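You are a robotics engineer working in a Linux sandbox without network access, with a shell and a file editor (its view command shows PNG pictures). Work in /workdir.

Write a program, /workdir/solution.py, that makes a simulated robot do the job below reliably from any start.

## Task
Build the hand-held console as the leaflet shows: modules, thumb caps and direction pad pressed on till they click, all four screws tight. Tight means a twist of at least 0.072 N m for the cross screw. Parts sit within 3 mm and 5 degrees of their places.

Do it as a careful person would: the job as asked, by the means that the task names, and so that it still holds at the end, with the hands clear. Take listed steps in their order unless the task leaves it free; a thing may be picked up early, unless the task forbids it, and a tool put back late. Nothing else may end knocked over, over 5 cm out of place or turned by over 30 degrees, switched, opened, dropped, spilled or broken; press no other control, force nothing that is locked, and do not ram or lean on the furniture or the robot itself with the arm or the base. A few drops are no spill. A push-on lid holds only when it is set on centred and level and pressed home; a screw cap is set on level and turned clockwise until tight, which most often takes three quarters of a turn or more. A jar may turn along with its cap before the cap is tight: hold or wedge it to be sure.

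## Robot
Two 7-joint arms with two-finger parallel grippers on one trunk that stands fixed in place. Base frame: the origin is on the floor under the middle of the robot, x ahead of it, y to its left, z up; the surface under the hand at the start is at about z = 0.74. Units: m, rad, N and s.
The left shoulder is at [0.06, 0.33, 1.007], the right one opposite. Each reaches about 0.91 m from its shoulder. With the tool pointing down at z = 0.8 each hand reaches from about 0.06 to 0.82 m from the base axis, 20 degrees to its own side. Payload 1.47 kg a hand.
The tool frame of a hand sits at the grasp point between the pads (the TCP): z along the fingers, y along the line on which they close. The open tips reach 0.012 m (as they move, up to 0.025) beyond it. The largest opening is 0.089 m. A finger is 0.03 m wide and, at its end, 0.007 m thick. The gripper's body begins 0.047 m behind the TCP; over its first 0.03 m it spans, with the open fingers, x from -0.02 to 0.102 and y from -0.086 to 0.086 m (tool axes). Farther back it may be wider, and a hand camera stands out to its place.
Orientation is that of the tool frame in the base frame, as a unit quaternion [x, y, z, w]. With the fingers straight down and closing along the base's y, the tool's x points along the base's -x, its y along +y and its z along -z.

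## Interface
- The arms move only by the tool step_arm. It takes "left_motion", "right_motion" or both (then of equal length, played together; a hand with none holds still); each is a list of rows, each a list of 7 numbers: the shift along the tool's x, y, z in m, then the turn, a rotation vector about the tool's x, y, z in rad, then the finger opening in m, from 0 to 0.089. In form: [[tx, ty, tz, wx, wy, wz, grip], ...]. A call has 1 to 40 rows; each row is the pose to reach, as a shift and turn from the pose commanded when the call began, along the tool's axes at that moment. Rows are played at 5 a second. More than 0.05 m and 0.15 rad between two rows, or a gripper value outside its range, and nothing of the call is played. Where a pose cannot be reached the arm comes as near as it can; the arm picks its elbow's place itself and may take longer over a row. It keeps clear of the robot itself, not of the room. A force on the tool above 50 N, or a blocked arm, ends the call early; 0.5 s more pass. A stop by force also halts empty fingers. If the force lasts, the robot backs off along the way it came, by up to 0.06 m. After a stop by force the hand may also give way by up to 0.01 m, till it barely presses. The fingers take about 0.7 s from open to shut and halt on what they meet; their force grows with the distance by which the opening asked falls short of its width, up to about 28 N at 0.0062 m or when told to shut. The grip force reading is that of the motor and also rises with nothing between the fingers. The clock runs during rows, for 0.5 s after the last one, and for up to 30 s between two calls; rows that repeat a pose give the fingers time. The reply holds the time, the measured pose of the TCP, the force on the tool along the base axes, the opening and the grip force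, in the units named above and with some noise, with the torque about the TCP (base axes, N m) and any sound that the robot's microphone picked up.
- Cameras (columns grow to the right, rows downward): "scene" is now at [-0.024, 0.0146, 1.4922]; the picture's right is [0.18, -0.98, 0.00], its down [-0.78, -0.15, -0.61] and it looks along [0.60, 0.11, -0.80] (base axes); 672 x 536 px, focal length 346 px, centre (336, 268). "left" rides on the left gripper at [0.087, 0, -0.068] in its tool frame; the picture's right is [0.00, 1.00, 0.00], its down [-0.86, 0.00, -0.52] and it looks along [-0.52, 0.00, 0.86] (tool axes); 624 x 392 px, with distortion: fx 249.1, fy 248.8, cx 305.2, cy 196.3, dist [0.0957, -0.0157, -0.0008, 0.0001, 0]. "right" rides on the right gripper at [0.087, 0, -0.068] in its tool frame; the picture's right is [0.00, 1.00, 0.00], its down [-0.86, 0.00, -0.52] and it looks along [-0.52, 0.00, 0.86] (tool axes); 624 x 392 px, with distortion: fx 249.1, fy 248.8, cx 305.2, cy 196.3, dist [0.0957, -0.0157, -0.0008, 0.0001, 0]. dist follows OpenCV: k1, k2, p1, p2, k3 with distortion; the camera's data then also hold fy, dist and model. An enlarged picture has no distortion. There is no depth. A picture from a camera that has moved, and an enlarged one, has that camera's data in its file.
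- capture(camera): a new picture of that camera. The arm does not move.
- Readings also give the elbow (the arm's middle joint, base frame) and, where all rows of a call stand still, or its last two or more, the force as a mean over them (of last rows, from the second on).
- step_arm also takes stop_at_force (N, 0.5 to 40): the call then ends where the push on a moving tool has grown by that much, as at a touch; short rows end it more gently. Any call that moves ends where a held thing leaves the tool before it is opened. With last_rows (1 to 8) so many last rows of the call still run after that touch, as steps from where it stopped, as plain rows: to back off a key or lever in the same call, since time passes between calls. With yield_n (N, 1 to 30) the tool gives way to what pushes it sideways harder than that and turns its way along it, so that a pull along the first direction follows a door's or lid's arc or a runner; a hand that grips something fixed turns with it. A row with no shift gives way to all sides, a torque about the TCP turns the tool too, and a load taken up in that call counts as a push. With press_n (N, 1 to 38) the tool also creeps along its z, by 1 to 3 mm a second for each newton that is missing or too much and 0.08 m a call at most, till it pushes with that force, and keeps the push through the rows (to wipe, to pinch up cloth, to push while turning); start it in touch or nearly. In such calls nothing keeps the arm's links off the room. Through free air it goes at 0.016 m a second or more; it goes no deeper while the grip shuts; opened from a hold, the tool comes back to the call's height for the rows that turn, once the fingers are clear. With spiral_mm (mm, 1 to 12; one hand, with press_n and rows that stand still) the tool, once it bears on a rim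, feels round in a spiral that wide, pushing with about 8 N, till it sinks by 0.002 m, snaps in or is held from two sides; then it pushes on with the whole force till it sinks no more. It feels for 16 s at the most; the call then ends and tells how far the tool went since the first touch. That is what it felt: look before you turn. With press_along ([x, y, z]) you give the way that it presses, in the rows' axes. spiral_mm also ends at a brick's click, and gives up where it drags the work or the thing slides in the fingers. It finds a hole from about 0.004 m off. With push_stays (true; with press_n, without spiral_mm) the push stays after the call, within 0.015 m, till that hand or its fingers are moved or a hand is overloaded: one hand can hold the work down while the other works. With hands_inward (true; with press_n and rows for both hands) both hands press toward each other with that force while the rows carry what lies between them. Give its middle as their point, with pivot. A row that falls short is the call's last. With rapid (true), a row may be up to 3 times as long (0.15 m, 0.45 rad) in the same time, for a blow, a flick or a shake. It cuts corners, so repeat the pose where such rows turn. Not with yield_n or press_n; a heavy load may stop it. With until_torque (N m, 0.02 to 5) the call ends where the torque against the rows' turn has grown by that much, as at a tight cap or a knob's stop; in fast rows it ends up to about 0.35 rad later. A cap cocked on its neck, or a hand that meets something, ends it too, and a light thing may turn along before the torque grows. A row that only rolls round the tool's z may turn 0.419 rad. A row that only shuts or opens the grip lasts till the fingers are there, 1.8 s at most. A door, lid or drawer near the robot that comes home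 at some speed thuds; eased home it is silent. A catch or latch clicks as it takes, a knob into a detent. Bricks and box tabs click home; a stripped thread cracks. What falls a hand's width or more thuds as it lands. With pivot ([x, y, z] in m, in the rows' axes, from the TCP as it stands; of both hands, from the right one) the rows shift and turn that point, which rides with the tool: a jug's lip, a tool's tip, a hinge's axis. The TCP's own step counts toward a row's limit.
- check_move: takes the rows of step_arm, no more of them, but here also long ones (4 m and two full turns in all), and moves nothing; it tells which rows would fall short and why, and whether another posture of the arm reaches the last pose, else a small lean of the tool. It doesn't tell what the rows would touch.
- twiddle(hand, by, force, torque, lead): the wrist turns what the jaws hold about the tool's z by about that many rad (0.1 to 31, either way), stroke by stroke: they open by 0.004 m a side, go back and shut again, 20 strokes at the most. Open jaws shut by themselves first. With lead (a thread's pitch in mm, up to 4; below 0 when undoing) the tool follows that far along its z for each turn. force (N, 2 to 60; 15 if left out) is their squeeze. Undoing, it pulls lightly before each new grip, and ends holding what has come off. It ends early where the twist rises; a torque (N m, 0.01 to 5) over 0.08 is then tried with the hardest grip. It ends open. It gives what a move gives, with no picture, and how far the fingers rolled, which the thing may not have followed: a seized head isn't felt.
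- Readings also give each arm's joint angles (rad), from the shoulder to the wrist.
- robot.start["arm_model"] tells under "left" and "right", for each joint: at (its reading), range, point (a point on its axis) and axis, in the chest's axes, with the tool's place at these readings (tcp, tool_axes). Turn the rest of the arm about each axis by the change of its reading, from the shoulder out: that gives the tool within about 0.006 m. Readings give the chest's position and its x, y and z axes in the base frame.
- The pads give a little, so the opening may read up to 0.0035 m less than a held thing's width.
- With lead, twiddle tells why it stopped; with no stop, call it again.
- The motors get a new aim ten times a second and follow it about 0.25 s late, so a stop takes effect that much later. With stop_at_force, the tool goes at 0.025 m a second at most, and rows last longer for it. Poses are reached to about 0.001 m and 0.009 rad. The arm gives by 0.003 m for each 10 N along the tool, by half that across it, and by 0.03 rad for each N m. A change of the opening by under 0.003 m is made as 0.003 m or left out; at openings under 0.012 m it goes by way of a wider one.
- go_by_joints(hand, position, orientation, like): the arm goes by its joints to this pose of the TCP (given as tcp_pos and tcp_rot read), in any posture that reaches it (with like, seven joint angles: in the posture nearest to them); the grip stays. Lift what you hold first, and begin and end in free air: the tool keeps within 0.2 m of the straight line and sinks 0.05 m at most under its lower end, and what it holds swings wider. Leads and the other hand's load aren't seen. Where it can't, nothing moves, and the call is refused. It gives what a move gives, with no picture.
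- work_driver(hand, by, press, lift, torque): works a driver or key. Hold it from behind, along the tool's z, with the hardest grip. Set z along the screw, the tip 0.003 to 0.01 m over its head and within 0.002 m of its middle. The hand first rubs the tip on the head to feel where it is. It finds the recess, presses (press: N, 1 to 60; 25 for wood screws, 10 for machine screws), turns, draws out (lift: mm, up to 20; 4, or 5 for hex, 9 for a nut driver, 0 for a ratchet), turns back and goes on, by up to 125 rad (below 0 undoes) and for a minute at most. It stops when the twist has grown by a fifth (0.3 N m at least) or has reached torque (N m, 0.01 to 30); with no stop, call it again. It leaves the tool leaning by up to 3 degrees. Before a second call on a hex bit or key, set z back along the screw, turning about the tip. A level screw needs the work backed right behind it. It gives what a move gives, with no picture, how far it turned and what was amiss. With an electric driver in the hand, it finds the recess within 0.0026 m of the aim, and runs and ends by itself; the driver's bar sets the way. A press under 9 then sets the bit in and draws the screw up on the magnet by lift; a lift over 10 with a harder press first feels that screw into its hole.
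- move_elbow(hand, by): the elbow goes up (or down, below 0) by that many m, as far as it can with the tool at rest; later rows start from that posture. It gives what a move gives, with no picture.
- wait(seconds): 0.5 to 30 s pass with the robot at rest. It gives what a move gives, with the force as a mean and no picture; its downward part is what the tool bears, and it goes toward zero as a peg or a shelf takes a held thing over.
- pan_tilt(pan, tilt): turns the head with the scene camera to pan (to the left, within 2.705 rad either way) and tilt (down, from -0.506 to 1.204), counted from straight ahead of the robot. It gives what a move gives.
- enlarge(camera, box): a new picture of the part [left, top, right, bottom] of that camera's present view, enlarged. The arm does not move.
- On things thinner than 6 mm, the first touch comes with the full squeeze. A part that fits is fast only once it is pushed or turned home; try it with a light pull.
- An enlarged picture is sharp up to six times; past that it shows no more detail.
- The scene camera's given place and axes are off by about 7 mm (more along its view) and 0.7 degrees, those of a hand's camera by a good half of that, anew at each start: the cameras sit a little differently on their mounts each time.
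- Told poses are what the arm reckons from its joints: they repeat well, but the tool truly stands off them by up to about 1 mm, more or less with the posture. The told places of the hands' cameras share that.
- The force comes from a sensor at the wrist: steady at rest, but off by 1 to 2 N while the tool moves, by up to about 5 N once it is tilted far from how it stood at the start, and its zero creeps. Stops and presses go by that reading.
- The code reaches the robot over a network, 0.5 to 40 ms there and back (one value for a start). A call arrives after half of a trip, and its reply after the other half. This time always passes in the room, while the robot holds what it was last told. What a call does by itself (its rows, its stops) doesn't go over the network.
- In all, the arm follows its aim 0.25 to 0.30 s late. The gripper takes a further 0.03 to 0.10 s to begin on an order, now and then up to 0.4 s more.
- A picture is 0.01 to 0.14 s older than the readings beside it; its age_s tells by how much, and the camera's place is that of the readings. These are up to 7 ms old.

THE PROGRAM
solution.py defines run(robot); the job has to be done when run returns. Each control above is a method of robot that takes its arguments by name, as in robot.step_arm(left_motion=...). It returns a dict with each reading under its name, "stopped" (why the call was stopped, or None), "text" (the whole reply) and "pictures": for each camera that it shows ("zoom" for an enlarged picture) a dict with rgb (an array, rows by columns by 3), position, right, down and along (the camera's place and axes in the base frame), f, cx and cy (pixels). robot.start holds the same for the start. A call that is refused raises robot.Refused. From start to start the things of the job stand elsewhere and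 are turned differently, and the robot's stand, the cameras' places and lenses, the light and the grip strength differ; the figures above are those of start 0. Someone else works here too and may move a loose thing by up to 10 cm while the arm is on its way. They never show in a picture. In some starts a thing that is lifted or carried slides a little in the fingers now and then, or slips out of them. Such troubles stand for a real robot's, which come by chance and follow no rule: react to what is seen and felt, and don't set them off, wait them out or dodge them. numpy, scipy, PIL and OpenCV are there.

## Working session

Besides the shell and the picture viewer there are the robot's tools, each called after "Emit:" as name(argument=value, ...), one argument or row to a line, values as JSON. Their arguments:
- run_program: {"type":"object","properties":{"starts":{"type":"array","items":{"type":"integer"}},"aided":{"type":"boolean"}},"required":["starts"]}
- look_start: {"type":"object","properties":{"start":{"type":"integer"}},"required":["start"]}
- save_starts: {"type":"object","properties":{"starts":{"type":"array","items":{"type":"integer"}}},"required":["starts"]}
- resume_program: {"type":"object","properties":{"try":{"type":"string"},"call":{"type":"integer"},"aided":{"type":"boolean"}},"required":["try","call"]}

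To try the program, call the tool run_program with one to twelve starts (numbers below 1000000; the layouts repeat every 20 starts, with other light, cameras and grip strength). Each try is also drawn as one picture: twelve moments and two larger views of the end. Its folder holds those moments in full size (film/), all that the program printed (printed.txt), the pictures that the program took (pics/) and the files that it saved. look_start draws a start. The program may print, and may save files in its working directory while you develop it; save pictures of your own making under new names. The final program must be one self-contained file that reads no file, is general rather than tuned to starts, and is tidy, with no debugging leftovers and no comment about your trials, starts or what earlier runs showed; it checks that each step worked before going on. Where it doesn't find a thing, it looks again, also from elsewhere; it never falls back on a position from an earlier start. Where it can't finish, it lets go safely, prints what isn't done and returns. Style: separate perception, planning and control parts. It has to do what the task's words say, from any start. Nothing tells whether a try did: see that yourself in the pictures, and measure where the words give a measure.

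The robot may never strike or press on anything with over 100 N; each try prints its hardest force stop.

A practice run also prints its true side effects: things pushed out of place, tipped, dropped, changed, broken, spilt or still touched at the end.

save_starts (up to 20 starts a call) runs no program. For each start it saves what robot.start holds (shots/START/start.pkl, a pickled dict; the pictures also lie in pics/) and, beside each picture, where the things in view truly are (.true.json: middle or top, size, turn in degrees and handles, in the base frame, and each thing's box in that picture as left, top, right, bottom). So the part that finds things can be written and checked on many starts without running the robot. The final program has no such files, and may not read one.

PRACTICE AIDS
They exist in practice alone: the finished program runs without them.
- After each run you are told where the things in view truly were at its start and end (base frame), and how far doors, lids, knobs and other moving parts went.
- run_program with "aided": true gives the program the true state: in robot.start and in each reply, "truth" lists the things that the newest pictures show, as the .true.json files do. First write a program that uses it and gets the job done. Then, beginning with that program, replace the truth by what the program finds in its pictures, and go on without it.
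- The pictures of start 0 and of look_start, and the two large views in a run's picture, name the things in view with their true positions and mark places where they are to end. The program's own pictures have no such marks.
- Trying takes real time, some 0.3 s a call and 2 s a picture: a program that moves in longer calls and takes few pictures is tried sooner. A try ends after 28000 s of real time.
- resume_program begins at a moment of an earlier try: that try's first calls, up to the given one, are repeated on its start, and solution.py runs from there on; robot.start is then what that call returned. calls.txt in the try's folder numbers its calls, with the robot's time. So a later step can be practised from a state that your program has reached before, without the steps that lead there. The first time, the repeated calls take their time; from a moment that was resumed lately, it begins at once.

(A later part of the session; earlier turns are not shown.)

```bash
cd /workdir && cat src/f_control.py; cat dev/off.py dev/tum.py dev/fv.py
```

```text
# ======================================================================== control

STROKE, MOST_STROKES = 1.5 * np.pi, 12
RUNNING_FORCE, DRIVING_FORCE = 3.5, 7
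SNUG_TORQUE, PROOF_TORQUE = 0.06, 0.12


class Setback(Exception):
    """Something did not go as planned; the step may be tried again."""


class Slip(Setback):
    """A part has left the fingers at about this pose."""

    def __init__(self, shape, pose):
        super().__init__(f"the {shape.name} slipped out of the fingers")
        self.shape, self.pose = shape, pose


class Undone(Exception):
    """A part that had been fitted is no longer in its seat."""

    def __init__(self, step):
        super().__init__(f"the {step.shape.name} is no longer in its place")
        self.step = step


class Camera:
    """Takes enlarged pictures of the place that matters."""

    def __init__(self, robot, name, picture):
        self.robot, self.name = robot, name
        self.focal = float(picture["f"])
        self.centre = np.array([picture["cx"], picture["cy"]])
        self.size = np.array(picture["rgb"].shape[1::-1], float)

    def boxes(self, pose, points, pixel, most):
        """At most so many boxes that cover the points, as near to the wanted pixel size as that allows."""
        local = apply(inverse(pose), points)
        local = local[local[:, 2] > 0.03]
        if not len(local):
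            return []
        spots = local[:, :2] / local[:, 2:] * self.focal + self.centre
        low, high = (np.clip(corner, 0, self.size) for corner in (spots.min(axis=0), spots.max(axis=0)))
        zoom = np.clip(np.median(local[:, 2]) / (self.focal * pixel), 1, 6)
        while True:
            side = self.size / zoom
            counts = np.maximum(np.ceil((high - low - 0.05 * side) / (0.95 * side)), 1).astype(int)
            if counts.prod() <= most or zoom == 1:
                break
            zoom = max(1, zoom * 0.95)
        starts = [np.clip(np.linspace(a, b - s, n) if n > 1 else [(a + b - s) / 2], 0, limit - s)
                  for a, b, s, n, limit in zip(low, high, side, counts, self.size)]
        return [[float(v) for v in (x, y, x + side[0], y + side[1])] for y in starts[1] for x in starts[0]]

    def pictures(self, pose, points, pixel, most):
        return [self.robot.enlarge(camera=self.name, box=box)["pictures"]["zoom"]
                for box in self.boxes(pose, points, pixel, most)]


class Hand:
    """One arm with its gripper and camera. Its pose is reckoned in the same frame as its pictures."""

    def __init__(self, robot, side, room):
        start = robot.start
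        self.robot, self.side, self.room = robot, side, room
        self.arm = Kinematics(start["arm_model"][side], frame(np.array(start["chest axes"]).T, start["chest position"]))
        self.camera = Camera(robot, side, start["pictures"][side])
        self.mount, self.calibrated = np.eye(4), False
        self.bias = np.eye(4)
        self.bench = BENCH
        self.parked = False
        self.load = None
        self.snaps = 0
        self.note(start)
        self.opening = self.width
        self.centre, self.moves = self.reading, 1

    def note(self, reply):
        def reading(name):
            return reply[f"{self.side}_{name}"]
        self.reading = frame(Rotation.from_quat(reading("tcp_rot")).as_matrix(), reading("tcp_pos"))
        self.joints = np.array(reading("joint angles"))
        self.force, self.moment = np.array(reading("force")), np.array(reading("moment"))
        self.width = float(reading("grip_width"))
        self.stopped, self.text = reply.get("stopped"), reply.get("text", "")
        self.snaps += any("snap" in line for line in self.text.splitlines() if line.startswith("heard"))

    def follow(self, expected):
        """Keeps track of where the arm aims. Each move ends a little beside that, by chance, so readings are averaged."""
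        miss = untwist(inverse(expected) @ self.reading)
        astray = self.stopped or np.linalg.norm(miss[:3]) > 1.5 * MM or np.linalg.norm(miss[3:]) > 0.02
        self.moves = 1 if astray else min(self.moves + 1, 5)
        self.centre = expected @ twist(miss / self.moves)

    def unbiased(self, told):
        return frame(self.bias[:3, :3] @ told[:3, :3], told[:3, 3] + self.bias[:3, 3])

    @property
    def pose(self):
        return self.unbiased(self.reading)

    @property
    def aim(self):
        return self.unbiased(self.centre)

    def photograph(self, points, pixel=0.15 * MM, most=1):
        pictures = self.camera.pictures(self.pose @ CAMERA @ self.mount, points, pixel, most)
        views = [View(picture, self.mount) for picture in pictures]
        if not views:
            raise Setback("the place is out of the camera's sight")
        tool = views[0].told @ inverse(CAMERA)
        self.bias = frame(tool[:3, :3] @ self.reading[:3, :3].T, tool[:3, 3] - self.reading[:3, 3])
        for view in views:
            view.covers = [(gripper_solids(self.width), tool)]
        return views

    def outline(self):
        """Points on the gripper and on what it holds, in the tool frame."""
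        points = np.r_[BODY, finger_points(max(self.opening, self.width))]
        return points if self.load is None else np.r_[points, apply(self.load.hold, corners_of(self.load.shape))]

    def lowest_point(self):
        """The height of the finger tips, once the hand has come to rest."""
        self.rest()
        return apply(self.pose, finger_points(self.width))[:, 2].min()

    def check_load(self):
        load = self.load
        if load is not None and (self.width < max(load.width - 3.5 * MM, load.width / 2) or "left the" in (self.stopped or "")):
            self.load = None
            raise Slip(load.shape, self.pose @ load.hold)

    def play(self, steps, openings=None, **options):
        """Plays rows, each a shift and turn from the present aim."""
        openings = openings or [self.opening] * len(steps)
        rows = [[*map(float, step), float(opening)] for step, opening in zip(steps, openings)]
        self.parked = False
        self.note(self.robot.step_arm(**{f"{self.side}_motion": rows}, **options))
        if set(options) - {"stop_at_force"}:
            self.centre, self.moves = self.reading, 1
        elif np.any(steps):
            self.follow(self.centre @ twist(steps[-1]))
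        self.check_load()

    def rest(self):
        """Stands still for a moment, which gives a steady force reading."""
        self.play([np.zeros(6)] * 2)
        return self.force

    def glide(self, target, pace=0.02, **options):
        """Goes straight to the target, by at most `pace` in a row. Tells whether it came there unstopped."""
        while True:
            way = untwist(inverse(self.aim) @ target)
            count = int(max(1, np.ceil(np.linalg.norm(way[:3]) / pace), np.ceil(np.linalg.norm(way[3:]) / 0.12)))
            self.play([way * (k + 1) / count for k in range(min(count, 40))], **options)
            if self.stopped or count <= 40:
                return not self.stopped

    def lift(self, height, pace=3 * MM, **options):
        return self.glide(shift(z=height) @ self.aim, pace, **options)

    def back_off(self, distance, pace):
        self.glide(self.aim @ shift(z=-distance), pace)

    def settle(self, target, points=((0, 0, 0.025),), tolerance=0.2 * MM):
        """Corrects the aim until the given points of the tool are over their places.

        The arm does not answer to very small changes, so each correction is made as a little hop.
        """
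        for _ in range(4):
            miss = apply(target, points) - apply(self.aim, points)
            if self.moves > 2 and np.linalg.norm(miss * [1, 1, 0.5], axis=1).max() < tolerance:
                break
            over = shift(z=2.6 * MM) @ target
            if np.linalg.norm(untwist(inverse(self.aim) @ over)[3:]) > 0.1:
                self.glide(over)
            self.play([untwist(inverse(self.aim) @ pose) for pose in (over, target)], stop_at_force=6)
            if self.stopped:
                raise Setback("the hand met something")

    def set_fingers(self, opening):
        self.opening = float(np.clip(opening, 0, WIDE_OPEN))
        self.play([np.zeros(6)] * 2)

    def close_on(self, width):
        """Closes by small steps, so that a light part is not flicked away, and then squeezes."""
        steps = np.arange(self.opening - 3.1 * MM, max(width, 12 * MM), -3.1 * MM)
        self.opening = max(0.0, width - 8 * MM)
        self.play([np.zeros(6)] * (len(steps) + 2), [*steps, self.opening, self.opening])

    def raised(self, pose):
        """The pose, lifted until the fingers and their load pass over everything on the bench."""
        return shift(z=max(0.0, ABOVE_ALL - apply(pose, self.outline())[:, 2].min())) @ pose

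    def rise(self):
        above = self.raised(self.aim)
        if above[2, 3] - self.pose[2, 3] > 0.004:
            self.glide(above, 0.015)

    def course(self, goal):
        """Postures that lead to the goal clear of the leaflet and of the things on the bench."""
        points, courses = self.outline(), []
        for back, up in ((0, 0), (0, 0.03), (0.05, 0), (0, 0.07), (0.1, 0), (0.06, 0.07), (0.16, 0.03), (0.12, 0.12)):
            stations = [shift(-back * (pose[0, 3] > 0.5), 0, up) @ pose
                        for pose in (self.pose, goal) if up or (back and pose[0, 3] > 0.5)]
            postures = [self.joints]
            for station in stations + [goal]:
                joints = self.arm.solve(station)
                postures += [] if joints is None else self.arm.route(postures[-1], joints)
            if joints is None:
                raise Setback("the arm does not reach there")
            swept = [apply(self.arm.forward(a + (b - a) * s)[0], points)
                     for a, b in zip(postures, postures[1:]) for s in np.linspace(0, 1, 9)]
            gaps, heights = [self.room.gap(at) for at in swept], [at[:, 2].min() for at in swept]
            lack = max(min(0.02, gaps[0] - 0.002, gaps[-1] - 0.002) - min(gaps),
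                       min(ABOVE_ALL, heights[0], heights[-1]) - 0.009 - min(heights))
            courses.append((lack, postures[1:]))
            if lack < 0:
                break
        return min(courses, key=lambda entry: entry[0])[1]

    def swing(self, goal):
        """Goes by the joints to a pose in free air."""
        postures = self.course(goal)
        self.parked = False
        for joints in postures:
            pose = goal if joints is postures[-1] else self.arm.forward(joints)[0]
            told = frame(self.bias[:3, :3].T @ pose[:3, :3], pose[:3, 3] - self.bias[:3, 3])
            try:
                self.note(self.robot.go_by_joints(hand=self.side, position=told[:3, 3].tolist(), like=joints.tolist(),
                                                  orientation=Rotation.from_matrix(told[:3, :3]).as_quat().tolist()))
                self.moves = 1
                self.follow(told)
            except self.robot.Refused:
                self.glide(pose, 0.03, stop_at_force=10)
                if np.linalg.norm(self.pose[:3, 3] - pose[:3, 3]) > 0.005:
                    self.arm.barred.append(goal)
                    raise Setback("the arm finds no way there") from None
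            self.check_load()
            if self.stopped:
                raise Setback(f"the arm was stopped ({self.stopped})")

    def travel(self, target):
        """Rises, crosses over to the target and comes down to it."""
        self.rise()
        above = self.raised(target)
        way = untwist(inverse(self.pose) @ above)
        if np.linalg.norm(way[:3]) < 0.13 and np.linalg.norm(way[3:]) < 0.4:
            self.glide(above, 0.03)
        else:
            self.swing(above)
        if above[2, 3] - target[2, 3] > 1 * MM and not self.glide(target, 0.01, stop_at_force=5):
            raise Setback("the hand met something on its way down")

    def park(self):
        """Takes the arm out of the other's way and out of the head camera's sight."""
        if not self.parked:
            side = np.sign(self.arm.shoulder[1])
            place = (0.2, side * 0.68, 1.0) if self.load is None else (0.45, side * 0.56, BENCH + 0.1)
            self.travel(self.raised(flat(*place, side * 1.2) @ DOWN))
            self.parked = True

    def feel_down(self, distance, force=3.0, pace=0.6 * MM):
        """Goes down slowly until it touches. Tells whether it did."""
        return not self.lift(-distance, pace, stop_at_force=force)

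    def feel_in(self):
        """Feels round in a small spiral until what it holds sinks in, and pushes that on."""
        self.play([np.zeros(6)] * 7, press_n=14, spiral_mm=2.5)

    def tug(self, free):
        """Pulls lightly at what it holds, given the force that this gave in free air. Tells whether it was caught."""
        self.lift(2.2 * MM)
        pull = free[2] - min(self.force[2], self.rest()[2])
        print("tug", pull)
        if pull > 1.8:
            self.lift(-2.2 * MM, 0.6 * MM)
        return pull > 1.8

    def press(self, forces):
        """Pushes along the tool, harder each time until something snaps, and eases off. Tells whether it snapped."""
        snaps = self.snaps
        for force in forces:
            self.play([np.zeros(6)] * 7, press_n=force, yield_n=1)
            if self.snaps > snaps:
                break
        for lighter in (25, 15, 8, 3, 1):
            if lighter < force:
                self.play([np.zeros(6)] * 5, press_n=lighter, yield_n=1)
        return self.snaps > snaps

    def roll(self, tip, angle, back=0.0, **options):
        """Draws back along the tool, and turns it about the line through the tip of what it holds."""
        count = int(np.ceil(abs(angle) / (0.36 if "rapid" in options else 0.14)))
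        turns = np.r_[0, 0, 0, np.linspace(0, angle, count + 1)]
        self.play([np.r_[0, 0, -back, 0, 0, turn] for turn in turns], pivot=tip.tolist(), **options)

    def drive(self, tip, seated):
        """Turns the screw under the screwdriver's tip, stroke by stroke. Tells whether it has become tight.

        The press is light until the tip is near the height `seated`. It gives up where the screw stops sinking.
        """
        sense = np.sign(self.arm.forward(self.joints)[2][6] @ self.pose[:3, 2])
        self.roll(tip, -STROKE / 2 - sense * self.joints[6], rapid=True)
        idle, heights = self.moment, []
        for _ in range(MOST_STROKES):
            force = RUNNING_FORCE if heights and heights[-1] > 2.5 * MM else DRIVING_FORCE
            self.roll(tip, STROKE, press_n=force, until_torque=SNUG_TORQUE)
            if self.stopped:
                return "torque" in self.stopped and self.bears_twist(tip, idle)
            heights.append(apply(self.pose, tip)[2] - seated)
            stalled = len(heights) > 3 and heights[-1] > heights[-4] - 0.5 * MM
            if stalled or not -7 * MM < heights[-1] < min(heights) + 1.2 * MM:
                break
            self.roll(tip, -STROKE, back=4.5 * MM + 0.6 * MM * force, rapid=True)
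        return False

    def bears_twist(self, tip, idle):
        """Turns the pressed screwdriver on by little steps, giving way to what pushes its tip aside.

        Tells whether the screw holds against the proof torque, given the moment that the wrist read in free air.
        """
        relief, twists = np.zeros(3), [0.0]
        for _ in range(16):
            self.play([np.r_[relief, 0, 0, 0.04]] * 4, press_n=DRIVING_FORCE + 1, pivot=tip.tolist())
            twists.append(self.moment[2] - idle[2])
            if np.mean(twists[-2:]) > PROOF_TORQUE:
                print("twists", np.array(twists) * 1e3)
                return True
            relief = np.cross(UP, self.moment - idle) @ self.pose[:3, :3] * [4 * MM, 4 * MM, 0]
        return False

    def withdraw(self):
        """Draws straight back from what the fingers have let go of, and rises."""
        self.back_off(0.012, 3 * MM)
        self.rise()

    def let_go(self, opening):
        self.load = None
        self.set_fingers(opening)


class Load:
    """A part between the fingers: its pose in the tool frame, the opening that it gives, and how it was taken."""

    def __init__(self, shape, hold, width, grip=None, source=None):
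        self.shape, self.hold, self.width, self.grip, self.source = shape, hold, width, grip, source
# offline: shop = load_shop('058_start38', 3)
import sys; ARG=sys.argv[1:]; sys.argv=['x']; exec(open('/workdir/dev/fv.py').read())
def load_shop(run,k):
    class U(pickle.Unpickler):
        def persistent_load(s,p):
            return None if p[0]=='robot' else SHAPES[p[1]] if p[0]=='shape' else globals()[p[1]] if p[0]=='class' else Survey([View(x,*p[2:]) for x in p[1]],BENCH)
    shop=U(open(glob.glob(f'/workdir/runs/{run}*/ck_{k}.pkl')[0],'rb')).load()[1]; shop.lookout.room.survey=shop.lookout.survey
    return shop
exec(open('/workdir/dev/off.py').read())
def views_n(F,views,ns):
    out=[]
    for n in ns:
        e=last_with(F,n)[-1]; out+=[v for v in views(e) if v.n==n][:1]
    return out
def test(run,sh,c,doubt,looks,floor=0.7395,height=0.045,admits=lambda s,p,t: True,blockers=()):
    F,views=load_fits(run); looks=[views_n(F,views,l) for l in looks]
    t=time.time(); c=np.array(c)
    R=recognise_tumbled(sh,looks,c-doubt,c+doubt,[(floor,height)],admits,blockers)
    print(run,sh.name,'%.1fs'%(time.time()-t))
    seen=[]
    for r,f in R:
        if len(seen)<5 and not any(alike(sh,f.pose,p) for p in seen):
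            seen.append(f.pose); print('  ',round(r,2),round(f.quality,2),round(f.support),'score %.1f'%(r*f.support**.5),fmt(f.pose))
    return [overlay(sh,R[0][1].pose,l[0]) for l in looks]
if __name__=='__main__':
    ims=test('059_start25',PROCESSOR,(.5028,.0627),.035,[[388,389],[391,392]])
    ims+=test('059_start46',AMPLIFIER,(.366,.1354),.06,[[449,450],[452,453]])
    ims+=test('059_start40',SCREW,(.458,-.071),.008,[[568,569],[571,572]],height=.002)
    ims+=test('058_start20',SPEAKER,(.538,.047),.04,[[183,184],[186,187]])
    mont(ims,'/workdir/pics/m.png',4,.6)
exec(open('/workdir/dev/load.py').read())
from PIL import Image
import os
SHAPES = {s.name + ('*' if s in (SCREW, DRIVER, BLADE) else ''): s for s in list(globals().values()) if isinstance(s, Shape)}
def load_fits(run):
    run=glob.glob(f'/workdir/runs/{run}*')[0]
    F=pickle.load(open(run+'/fits.pkl','rb'));files=sorted(glob.glob(run+'/pics/*.png'))
    index={}
    for f in files:
        j=json.load(open(f[:-4]+'.json'))
        j=j.get('camera',j) if isinstance(j.get('camera'),dict) else j
        index.setdefault((tuple(np.round(j['position'],4)),round(j['cx'],1),round(j['cy'],1)),[]).append(f)
    def views(entry):
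        out=[]
        for n,p,m,c in entry[4]:
            fs=index[(tuple(np.round(p['position'],4)),round(p['cx'],1),round(p['cy'],1))]
            v=View(dict(p,rgb=np.array(Image.open(fs[-1]).convert('RGB'))),m,c);v.n=n;out.append(v)
        return out
    return F,views
def last_with(F,n): return [e for e in F if any(v[0]==n for v in e[4])]
if __name__=='__main__' and len(sys.argv)>2:
    F,views=load_fits(sys.argv[1]);ims=[]
    for n in map(int,sys.argv[2:]):
        E=last_with(F,n);v=[v for v in views(E[-1]) if v.n==n][0];im=None
        for k,(name,e) in enumerate({e[1]:e for e in E}.items()):
            sh,X=SHAPES[name],e[2]
            if isinstance(sh,Lying): sh,X=sh.body,X@sh.own
            im=overlay(sh,X,v,im,[(255,0,255),(0,255,0),(0,128,255)][k%3])
        cv2.putText(im,str(n),(5,20),0,.6,(255,255,0),2);ims.append(im)
    mont(ims,'/workdir/pics/m.png',2 if len(ims)<5 else 3,1 if len(ims)<5 else .8)
```

```bash
cd /workdir && sed -n 1,200p src/b_models.py
```

```text
# ======================================================================== part models
# A part's frame has its origin in the middle of its underside. In the finished console x points to
# the player's right and y away from the player.

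# An edge shows always, where its outside or its inside faces the camera, from low down on, or only from beneath.
ALWAYS, OUTWARD, INWARD, LOW, BENEATH = 0, 1, -1, 2, 3


def outline_line(a, b, z, seen=ALWAYS, weight=1.0):
    """Points on a level edge from a to b, whose outside lies to the right."""
    a, b = np.array(a, float), np.array(b, float)
    length = np.linalg.norm(b - a)
    count = int(np.clip(length / 2.0, 2, 26))
    margin = min(0.25, 1.5 / length)
    along = unit(b - a)
    return [(*(a + s * (b - a)), z, along[1], -along[0], seen, weight)
            for s in np.linspace(margin, 1 - margin, count)]


def outline_polygon(corners, z, seen=ALWAYS, weight=1.0):
    return [point for a, b in zip(corners, corners[1:] + corners[:1])
            for point in outline_line(a, b, z, seen, weight)]


def outline_rect(x, y, length, width, z, seen=ALWAYS, weight=1.0):
    corners = [(x + sx * length / 2, y + sy * width / 2) for sx, sy in ((-1, -1), (1, -1), (1, 1), (-1, 1))]
    return outline_polygon(corners, z, seen, weight)


def outline_circle(x, y, diameter, z, seen=ALWAYS, weight=1.0, least=10):
    angles = np.linspace(0, 2 * np.pi, int(np.clip(diameter * 1.6, least, 40)), endpoint=False)
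    return [(x + diameter / 2 * np.cos(a), y + diameter / 2 * np.sin(a), z, np.cos(a), np.sin(a), seen, weight)
            for a in angles]


def outline_cross(length, width, z, ends, seen=ALWAYS):
    a, b = width / 2, length / 2
    return [point for k in range(4)
            for start, end, height in (((a, -a), (b, -a), z), ((b, -a), (b, a), ends), ((b, a), (a, a), z))
            for point in outline_line(*apply(turn_z(k * np.pi / 2), [(*start, 0), (*end, 0)])[:, :2], height, seen)]


def cutout(outline, *measures, top=28, bottom=25):
    """The rims of an opening in a plate. Where the opening's wall is in sight, its lower rim is the clear one."""
    return outline(*measures, top, ALWAYS, 0.3) + outline(*measures, top, OUTWARD) + outline(*measures, bottom, INWARD)


def box(x, y, length, width, bottom, top):
    return x, y, length / 2, width / 2, bottom, top, 0


def cylinder(x, y, diameter, bottom, top):
    return x, y, diameter / 2, diameter / 2, bottom, top, 1


def both_sides(make, places):
    return [item for x, y in places for side in (-1, 1) for item in make(side * x, y)]


def walls_of(solids, spacing):
    """Points on the upright faces of the solids."""
    points = []
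    for x, y, hx, hy, bottom, top, is_round in solids:
        if is_round:
            rim = [(hx * np.cos(a), hx * np.sin(a)) for a in np.arange(48) * np.pi / 24]
        else:
            xs, ys = (np.linspace(-half, half, int(2 * half / spacing) + 2) for half in (hx, hy))
            rim = [*itertools.product(xs, (-hy, hy)), *itertools.product((-hx, hx), ys)]
        points += [(x + u, y + v, z) for u, v in rim for z in np.linspace(bottom, top, int((top - bottom) / spacing) + 2)]
    return np.array(points)


class Shape:
    """The visible edges and the solid blocks of a part, with what helps to recognise it.

    `body` is the shape that is fitted in free space, and `own` its pose in this one's frame.
    """

    def __init__(self, name, size, edges, solids, period=2 * np.pi, tint=None, rests=(0,), hides_edges=True):
        edges = np.array(edges, float)
        self.name = name
        self.size = np.array(size) * MM
        self.radius = float(np.hypot(*self.size[:2]) / 2)
        self.points = edges[:, :3] * MM
        self.normals = np.c_[edges[:, 3:5], np.zeros(len(edges))]
        self.tangents = np.cross(UP, self.normals)
        self.seen = edges[:, 5]
        self.weights = edges[:, 6]
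        self.solids = np.array(solids, float) * ([MM] * 6 + [1])
        self.walls = walls_of(self.solids, max(1.5 * MM, self.radius / 15))
        self.hull = self.walls[ConvexHull(self.walls).vertices]
        self.middle = (self.walls.min(axis=0) + self.walls.max(axis=0)) / 2
        self.shields = self.solids if hides_edges else []
        self.period = period
        self.tint = tint
        self.rests = np.array(rests) * MM
        self.body, self.own = self, np.eye(4)

    def edges(self, pose, eye):
        """Edge points and their directions in the base frame, and which of them face the eye."""
        points = apply(pose, self.points)
        sight = unit(eye - points) @ pose[:3, :3]
        visible = np.select([self.seen == ALWAYS, self.seen == LOW, self.seen == BENEATH],
                            [True, sight[:, 2] < 0.55, sight[:, 2] < -0.7],
                            np.sum(sight * self.normals, axis=1) * self.seen > 0.2)
        return points, self.tangents @ pose[:3, :3].T, visible


class Turned(Shape):
    """A round thing about its own z. Its flanks, given as heights and radii, show as outlines from any side."""

    def __init__(self, name, size, rims, flanks, spacing, solids, period=0, tint=None):
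        super().__init__(name, size, rims, solids, period, tint)
        self.flanks = np.array([(z, r0 + (z - z0) * (r1 - r0) / (z1 - z0), (r1 - r0) / (z1 - z0))
                                for flank in flanks for (z0, r0), (z1, r1) in zip(flank, flank[1:])
                                for z in np.arange(z0 + min(spacing, z1 - z0) / 2, z1, spacing)]) * [MM, MM, 1]
        self.weights = np.r_[self.weights, np.ones(2 * len(self.flanks))]

    def edges(self, pose, eye):
        points, tangents, visible = super().edges(pose, eye)
        x, y, z = apply(inverse(pose), eye)
        heights, radii, slopes = np.tile(self.flanks, (2, 1)).T
        grazing = (radii + slopes * (z - heights)) / max(np.hypot(x, y), 1e-6)
        angles = np.arctan2(y, x) + np.repeat((-1, 1), len(self.flanks)) * np.arccos(np.clip(grazing, -1, 1))
        outward = np.c_[np.cos(angles), np.sin(angles), np.zeros(len(angles))]
        return (np.r_[points, apply(pose, outward * radii[:, None] + heights[:, None] * UP)],
                np.r_[tangents, unit(UP + slopes[:, None] * outward) @ pose[:3, :3].T],
                np.r_[visible, np.abs(grazing) < 0.95])


SCREW_HOLES = [(sx * 110.65, sy * 45.65) for sx, sy in ((-1, -1), (1, 1), (1, -1), (-1, 1))]
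CORNERS = [(110.65, -45.65), (110.65, 45.65)]
STUDS = [(94, -22), (94, 30), (20, -22), (20, 33)]
SCREEN_POSTS = list(itertools.product((-47.5, 47.5), (-26.5, 26.5)))
BUTTONS = [(86, -8.4), (86, -23.6), (78.4, -16), (93.6, -16)]

BACK = Shape(
    "back shell", (240, 110, 39),
    outline_rect(0, 0, 240.2, 110.1, 14) + outline_rect(0, 0, 234.1, 104.1, 13.8)
    + both_sides(lambda x, y: outline_rect(x, y, 5.2, 5.2, 39.1, weight=2), CORNERS)
    + both_sides(lambda x, y: outline_circle(x, y, 6.85, 13), STUDS)
    + both_sides(lambda x, y: outline_circle(x, y, 32, 6.6, weight=0.3), [(57.5, -31)])
    + outline_rect(0, 7, 64.6, 40, 7, weight=0.3),
    [box(0, 0, 240, 110, 0, 3), box(0, -53.5, 240, 3, 0, 14), box(0, 53.5, 240, 3, 0, 14),
     box(-118.5, 0, 3, 110, 0, 14), box(118.5, 0, 3, 110, 0, 14)]
    + both_sides(lambda x, y: [box(x, y, 12, 12, 0, 39)], CORNERS)
    + both_sides(lambda x, y: [cylinder(x, y, 7, 0, 13)], STUDS + [(64, 4)]),
    tint="pale")

BOARD = Shape(
    "main board", (204, 64, 32),
    outline_rect(0, 0, 204, 64.1, 1.5)
    + both_sides(lambda x, y: outline_circle(x, y, 4.5, 1.7, weight=2), [(64, 0)])
    + outline_rect(-23.75, 17, 37.2, 4.9, 8.6) + outline_rect(-23.75, -17, 37.2, 4.9, 8.6)
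    + outline_rect(33.15, 14, 21.9, 4.9, 8.6) + outline_rect(33.15, -14, 21.9, 4.9, 8.6)
    + outline_rect(7.95, 0, 13.9, 25.8, 11.1)
    + both_sides(lambda x, y: outline_rect(x, y, 15.9, 15.7, 13.6), [(86, 19)])
    + outline_circle(-86, -16, 18.1, 10.1) + outline_circle(-86, -16, 10, 22.1)
    + outline_circle(86, -16, 28.6, 1.7, OUTWARD)
    + [point for x, y in BUTTONS for point in outline_circle(x, y, 8.5, 32.1)],
    [box(0, 0, 204, 64, 0, 1.6), box(7.95, 0, 14, 26, 1.6, 11), cylinder(86, -16, 28.6, 1.6, 28),
     cylinder(-86, -16, 18, 1.6, 10), cylinder(-86, -16, 10, 1.6, 22)]
    + [box(x, side * y, length, 4.9, 1.6, 8.6) for x, y, length in ((-23.75, 17, 37.2), (33.15, 14, 21.9))
       for side in (-1, 1)]
    + [cylinder(x, y, 8.5, 28, 32) for x, y in BUTTONS]
    + both_sides(lambda x, y: [box(x, y, 16, 16, 1.6, 13.6), cylinder(x, y, 4, 13, 31)], [(86, 19)])
    + [box(x, y, 9, 9, 1.6, 24.5) for x, y in SCREEN_POSTS],
    tint="green", rests=(14, 0))

FRONT = Shape(
    "front shell", (240, 110, 28),
    outline_rect(0, 0, 240.2, 109.9, 28) + cutout(outline_rect, 0, 4, 94.2, 54.1)
    + both_sides(lambda x, y: cutout(outline_circle, x, y, 31), [(86, -12)])
    + both_sides(lambda x, y: cutout(outline_circle, x, y, 21.7), [(86, 23)])
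    + both_sides(lambda x, y: outline_circle(x, y, 5.5, 28.2, weight=2), CORNERS),
    [box(0, -39, 240, 32, 0, 28), box(0, 43, 240, 24, 0, 28), box(-83.5, 0, 73, 110, 0, 28),
     box(83.5, 0, 73, 110, 0, 28)],
    tint="teal", hides_edges=False)

SCREEN = Shape(
    "screen", (100, 58, 6),
    outline_rect(0, 0, 99.2, 57.4, 6.1) + outline_rect(0, 0, 99.8, 58, 0, OUTWARD, 0.5),
    [box(0, 0, 100, 58, 0, 6)], period=np.pi, tint="dark", rests=(14, 0))

BATTERY = Shape(
    "battery", (60, 36, 9.4),
    outline_rect(0, 0, 58, 34.8, 9.4) + outline_rect(0, 0, 59.9, 36, 0, OUTWARD, 0.5)
    + outline_line((-21.6, -17), (-21.6, 17), 9.4, weight=0.5) + outline_rect(0, 0, 59.9, 36, 0, LOW),
    [box(0, 0, 60, 36, 0, 9)], tint="yellow")

SPEAKER = Turned(
    "speaker", (28, 28, 8.6),
    outline_circle(0, 0, 27.9, 8.6) + outline_circle(0, 0, 24.8, 8.6, weight=0.5) + outline_circle(0, 0, 27.9, 0.8, LOW),
    [[(1, 14), (8, 14)]], 3.5, [cylinder(0, 0, 28, 0, 8.6)], tint="dark")

PROCESSOR = Shape(
    "processor module", (40, 40, 15),
    outline_rect(0, 0, 40, 40, 7.6) + outline_rect(0, -17.6, 10.1, 3.15, 7.7, weight=2) + outline_rect(0, 0, 40, 40, 6, LOW)
    + [point for fin in np.linspace(-9.475, 9.475, 6) for x in (fin - 0.525, fin + 0.525)
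```

```bash
cd /workdir && cp -r src src_062 && cat dev/sub.py && grep -n "edge_matches\|Fit(" src/*.py dev/*.py | head -20; ./ev 062 70 130; cat src/a_geometry.py | sed -n 1,100p
```

```text
def sub(p,a,b):
    p='/workdir/'+(p if '/' in p else __import__('glob').glob('/workdir/src/'+p+'*')[0][9:])
    s=open(p).read(); assert s.count(a)==1,(p,a,s.count(a)); open(p,'w').write(s.replace(a,b))
def between(p,a,b,new):
    p='/workdir/'+(p if '/' in p else __import__('glob').glob('/workdir/src/'+p+'*')[0][9:])
    s=open(p).read(); assert s.count(a)==1,(p,a,s.count(a)); i=s.index(a); j=s.index(b,i+1) if b else len(s); open(p,'w').write(s[:i]+new+s[j:])
src/c_vision.py:218:def edge_matches(shape, pose, view, reach, blockers=()):
src/c_vision.py:268:        found = [edge_matches(shape, pose, view, reach, blockers) for view in views]
src/c_vision.py:280:    found = [edge_matches(shape, pose, view, 1.5 * tolerance, blockers) for view in views]
src/c_vision.py:282:    return Fit(pose, agree / max(sum(f[4] for f in found), FEWEST_EDGES), agree, np.linalg.inv(normal))
dev/load.py:13:    P=edge_matches(shape,pose,v,.0005)
dev/refine.py:22:            pts,sl,mi,we,_=edge_matches(s,X,v,reach)
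dev/u1.py:5:a=src.index('def edge_matches'); b=src.index('class Fit:')
dev/x5.py:20:            r=Fit(t2@inverse(told)@r.pose,r.quality,r.support,r.covariance); told=t2
1:TASK 1 fit the speaker
6:> find_on_bench speaker [1s]
12: best_turn speaker [125] (477.6 75.7 740.2 yaw -0.0 tilt 0.0) q1.00 s60 rating 1.00
13:> to_seat way 0.10 left w28 gcost 0.00 to (308.3 -15.6 741.6 yaw 0.2 tilt 0.1)
29:DROP speaker (289.0 -191.9 807.6 yaw -55.6 tilt 5.0) in console (118.7 -50.8 69.2 yaw 34.3 tilt 5.0)
31:setback: the speaker slipped out of the fingers
50: RT speaker [146..] (314.2 -181.8 767.9 yaw 95.9 tilt 90.0) q0.41 s148 rating 0.41
60: RT speaker [160..] (319.2 -184.8 752.6 yaw -90.9 tilt 87.0) q0.54 s257 rating 0.54
65: RT speaker [169..] (294.8 -138.9 760.3 yaw 5.2 tilt 99.6) q0.45 s143 rating 0.45
66:> look_over_bench [46s]
72:> find_fallen speaker [54s]
82: RT speaker [193..] (288.2 -214.6 755.0 yaw 86.7 tilt 89.7) q0.67 s241 rating 0.67
87: RT speaker [202..] (288.3 -214.7 754.5 yaw 90.9 tilt 89.5) q0.78 s397 rating 0.78
88:> to_seat way inf 
89:> look_over_bench [72s]
97:> to_relay way 3.59 left w28 gcost 1.93 odd tilt 36 rest 33 to (472.0 36.0 740.0 yaw 150.0 tilt 0.0)
134: RT speaker [250..] (471.6 35.2 740.1 yaw 79.5 tilt 0.9) q0.89 s332 rating 0.89
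139: RT speaker [259..] (471.7 35.1 740.0 yaw -134.0 tilt 0.2) q0.98 s366 rating 0.98
140:> to_seat way 0.11 left w28 gcost 0.00 to (306.0 -15.5 743.4 yaw -0.1 tilt 0.1)
156:DROP speaker (413.2 -10.0 811.8 yaw -47.0 tilt 17.8) in console (-63.3 76.0 71.6 yaw 43.1 tilt 17.7)
158:setback: the speaker slipped out of the fingers
177: RT speaker [287..] (415.5 -11.2 740.3 yaw 142.3 tilt 0.7) q0.98 s366 rating 0.98
182: RT speaker [296..] (415.4 -11.3 740.4 yaw -125.6 tilt 0.3) q0.99 s368 rating 0.99
183:> to_seat way 0.16 left w28 gcost 0.00 to (306.1 -15.7 743.4 yaw -0.1 tilt 0.1)
220:CHECKPOINT 1 call 335
221:TASK 2 fit the speaker
226:> find_on_bench speaker [195s]
231: best_turn speaker [339] (482.4 128.5 740.2 yaw -0.0 tilt 0.0) q1.00 s60 rating 1.00
232:> to_seat way 0.12 left w28 gcost 0.00 to (306.0 -130.7 743.8 yaw -0.0 tilt 0.3)
248:DROP speaker (377.8 -30.6 812.6 yaw -18.6 tilt 18.7) in console (-42.7 40.4 72.2 yaw 71.4 tilt 18.8)
250:setback: the speaker slipped out of the fingers
269: RT speaker [360..] (346.8 -45.3 756.1 yaw -102.6 tilt 92.7) q0.38 s183 rating 0.38
274: RT speaker [369..] (344.2 -30.7 756.2 yaw -71.2 tilt 81.5) q0.57 s293 rating 0.57
275:> look_over_bench [233s]
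289:setback: the speaker is no longer where it was
309: RT speaker [403..] (379.7 -10.4 764.3 yaw -0.0 tilt 77.0) q0.46 s198 rating 0.44
314: RT speaker [412..] (395.0 -4.5 786.9 yaw -2.0 tilt 98.1) q0.40 s183 rating 0.40
319: RT speaker [421..] (348.9 -34.8 752.2 yaw 0.1 tilt 90.0) q0.45 s161 rating 0.45
320:> look_over_bench [293s]
328:> find_fallen speaker [303s]
335: RT speaker [444..] (196.7 604.6 755.2 yaw -0.1 tilt 85.5) q0.25 s94 rating 0.25
344: RT speaker [456..] (168.8 418.0 755.6 yaw 1.9 tilt 96.8) q0.43 s219 rating 0.43
349: RT speaker [465..] (166.4 424.0 753.9 yaw -5.3 tilt 111.3) q0.58 s265 rating 0.58
350:> to_seat way inf 
351:> look_over_bench [333s]
359:> to_relay way 10.42 left w9 gcost 6.09 odd tilt 60 rest 72 to (352.0 124.0 740.0 yaw 180.0 tilt 0.0)
368:setback: the speaker is no longer where it was
389:setback: the arm finds no way there
411: RT speaker [514..] (176.0 440.1 748.4 yaw -168.1 tilt 56.9) q0.38 s195 rating 0.38
416: RT speaker [523..] (183.9 449.5 754.3 yaw 37.9 tilt 90.1) q0.53 s237 rating 0.53
417:> look_over_bench [391s]
424:> find_fallen speaker [402s]
431: RT speaker [545..] (196.6 606.7 752.7 yaw -0.9 tilt 85.8) q0.23 s91 rating 0.23
438: RT speaker [555..] (186.9 441.9 753.9 yaw -149.0 tilt 89.9) q0.54 s202 rating 0.54
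443: RT speaker [564..] (181.3 444.5 751.9 yaw -159.6 tilt 90.0) q0.41 s139 rating 0.41
454: RT speaker [578..] (437.3 -89.1 751.5 yaw 170.0 tilt 87.9) q0.64 s289 rating 0.64
459: RT speaker [587..] (428.9 -86.2 752.3 yaw 49.1 tilt 90.0) q0.79 s311 rating 0.79
460:> to_seat way inf 
461:> look_over_bench [449s]
467:> to_relay way 4.24 right w27 gcost 2.38 odd tilt 51 rest 22 to (472.0 36.0 740.0 yaw -120.0 tilt 0.0)
502: RT speaker [631..] (473.4 36.6 738.7 yaw -12.6 tilt 0.8) q0.99 s368 rating 0.99
507: RT speaker [640..] (473.5 36.3 739.1 yaw 0.0 tilt 0.5) q0.89 s331 rating 0.89
508:> to_seat way 0.22 left w28 gcost 0.00 to (305.7 -130.6 742.9 yaw -0.1 tilt 0.1)
522:setback: the speaker is no longer where it was
540:> look_over_bench [527s]
546:> find_on_bench speaker [534s]
552: best_turn speaker [685] (418.7 39.8 740.2 yaw 0.0 tilt 0.0) q0.99 s59 rating 0.99
553:> to_seat way 0.18 left w28 gcost 0.00 to (305.9 -130.7 743.2 yaw -0.1 tilt 0.1)
569:DROP speaker (303.6 3.9 806.9 yaw -14.4 tilt 2.2) in console (-77.2 -33.6 66.6 yaw 75.8 tilt 2.2)
571:setback: the speaker slipped out of the fingers
"""Builds the hand-held console of the leaflet with a two-armed robot.

Parts of this file: geometry, part models, perception, planning, control and the job itself.
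Lengths are in metres, except in the part models, which are written in millimetres.
"""
import itertools

import cv2
import numpy as np
from scipy.optimize import least_squares
from scipy.spatial import ConvexHull
from scipy.spatial.transform import Rotation

# ======================================================================== geometry

MM = 0.001
UP = np.array([0.0, 0.0, 1.0])


def unit(v):
    v = np.asarray(v, float)
    return v / np.maximum(np.linalg.norm(v, axis=-1, keepdims=True), 1e-12)


def wrap(angle, period=2 * np.pi):
    return (angle + period / 2) % period - period / 2


def rotation(axis, angle):
    x, y, z = axis
    k = np.array([[0, -z, y], [z, 0, -x], [-y, x, 0]])
    return np.eye(3) + np.sin(angle) * k + (1 - np.cos(angle)) * (k @ k)


def frame(rot=None, pos=(0, 0, 0)):
    t = np.eye(4)
    t[:3, :3] = np.eye(3) if rot is None else rot
    t[:3, 3] = pos
    return t


def shift(x=0.0, y=0.0, z=0.0):
    return frame(None, (x, y, z))


def turn_x(angle):
    return frame(rotation((1, 0, 0), angle))


def turn_y(angle):
    return frame(rotation((0, 1, 0), angle))


def turn_z(angle):
    return frame(rotation((0, 0, 1), angle))


def flat(x, y, z, yaw):
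    return shift(x, y, z) @ turn_z(yaw)


def twist(six):
    """The frame given by a shift and a rotation vector."""
    return frame(Rotation.from_rotvec(six[3:]).as_matrix(), six[:3])


def untwist(t):
    return np.r_[t[:3, 3], Rotation.from_matrix(t[:3, :3]).as_rotvec()]


def inverse(t):
    return frame(t[:3, :3].T, -t[:3, :3].T @ t[:3, 3])


def apply(t, points):
    return np.asarray(points, float) @ t[:3, :3].T + t[:3, 3]


def yaw_of(t):
    return float(np.arctan2(t[1, 0], t[0, 0]))


def tilt_of(t):
    return float(np.arccos(np.clip(t[2, 2], -1, 1)))


def levelled(t):
    return flat(*t[:3, 3], yaw_of(t))


def spun(pose, toward):
    """The pose turned about its own z until its x points as near as can be along the given direction."""
    x, y, _ = np.asarray(toward) @ pose[:3, :3]
    return pose @ turn_z(np.arctan2(y, x))


def apart(a, b):
    """Distance between two frames in the plane of the bench."""
    return float(np.linalg.norm(a[:2, 3] - b[:2, 3]))
```

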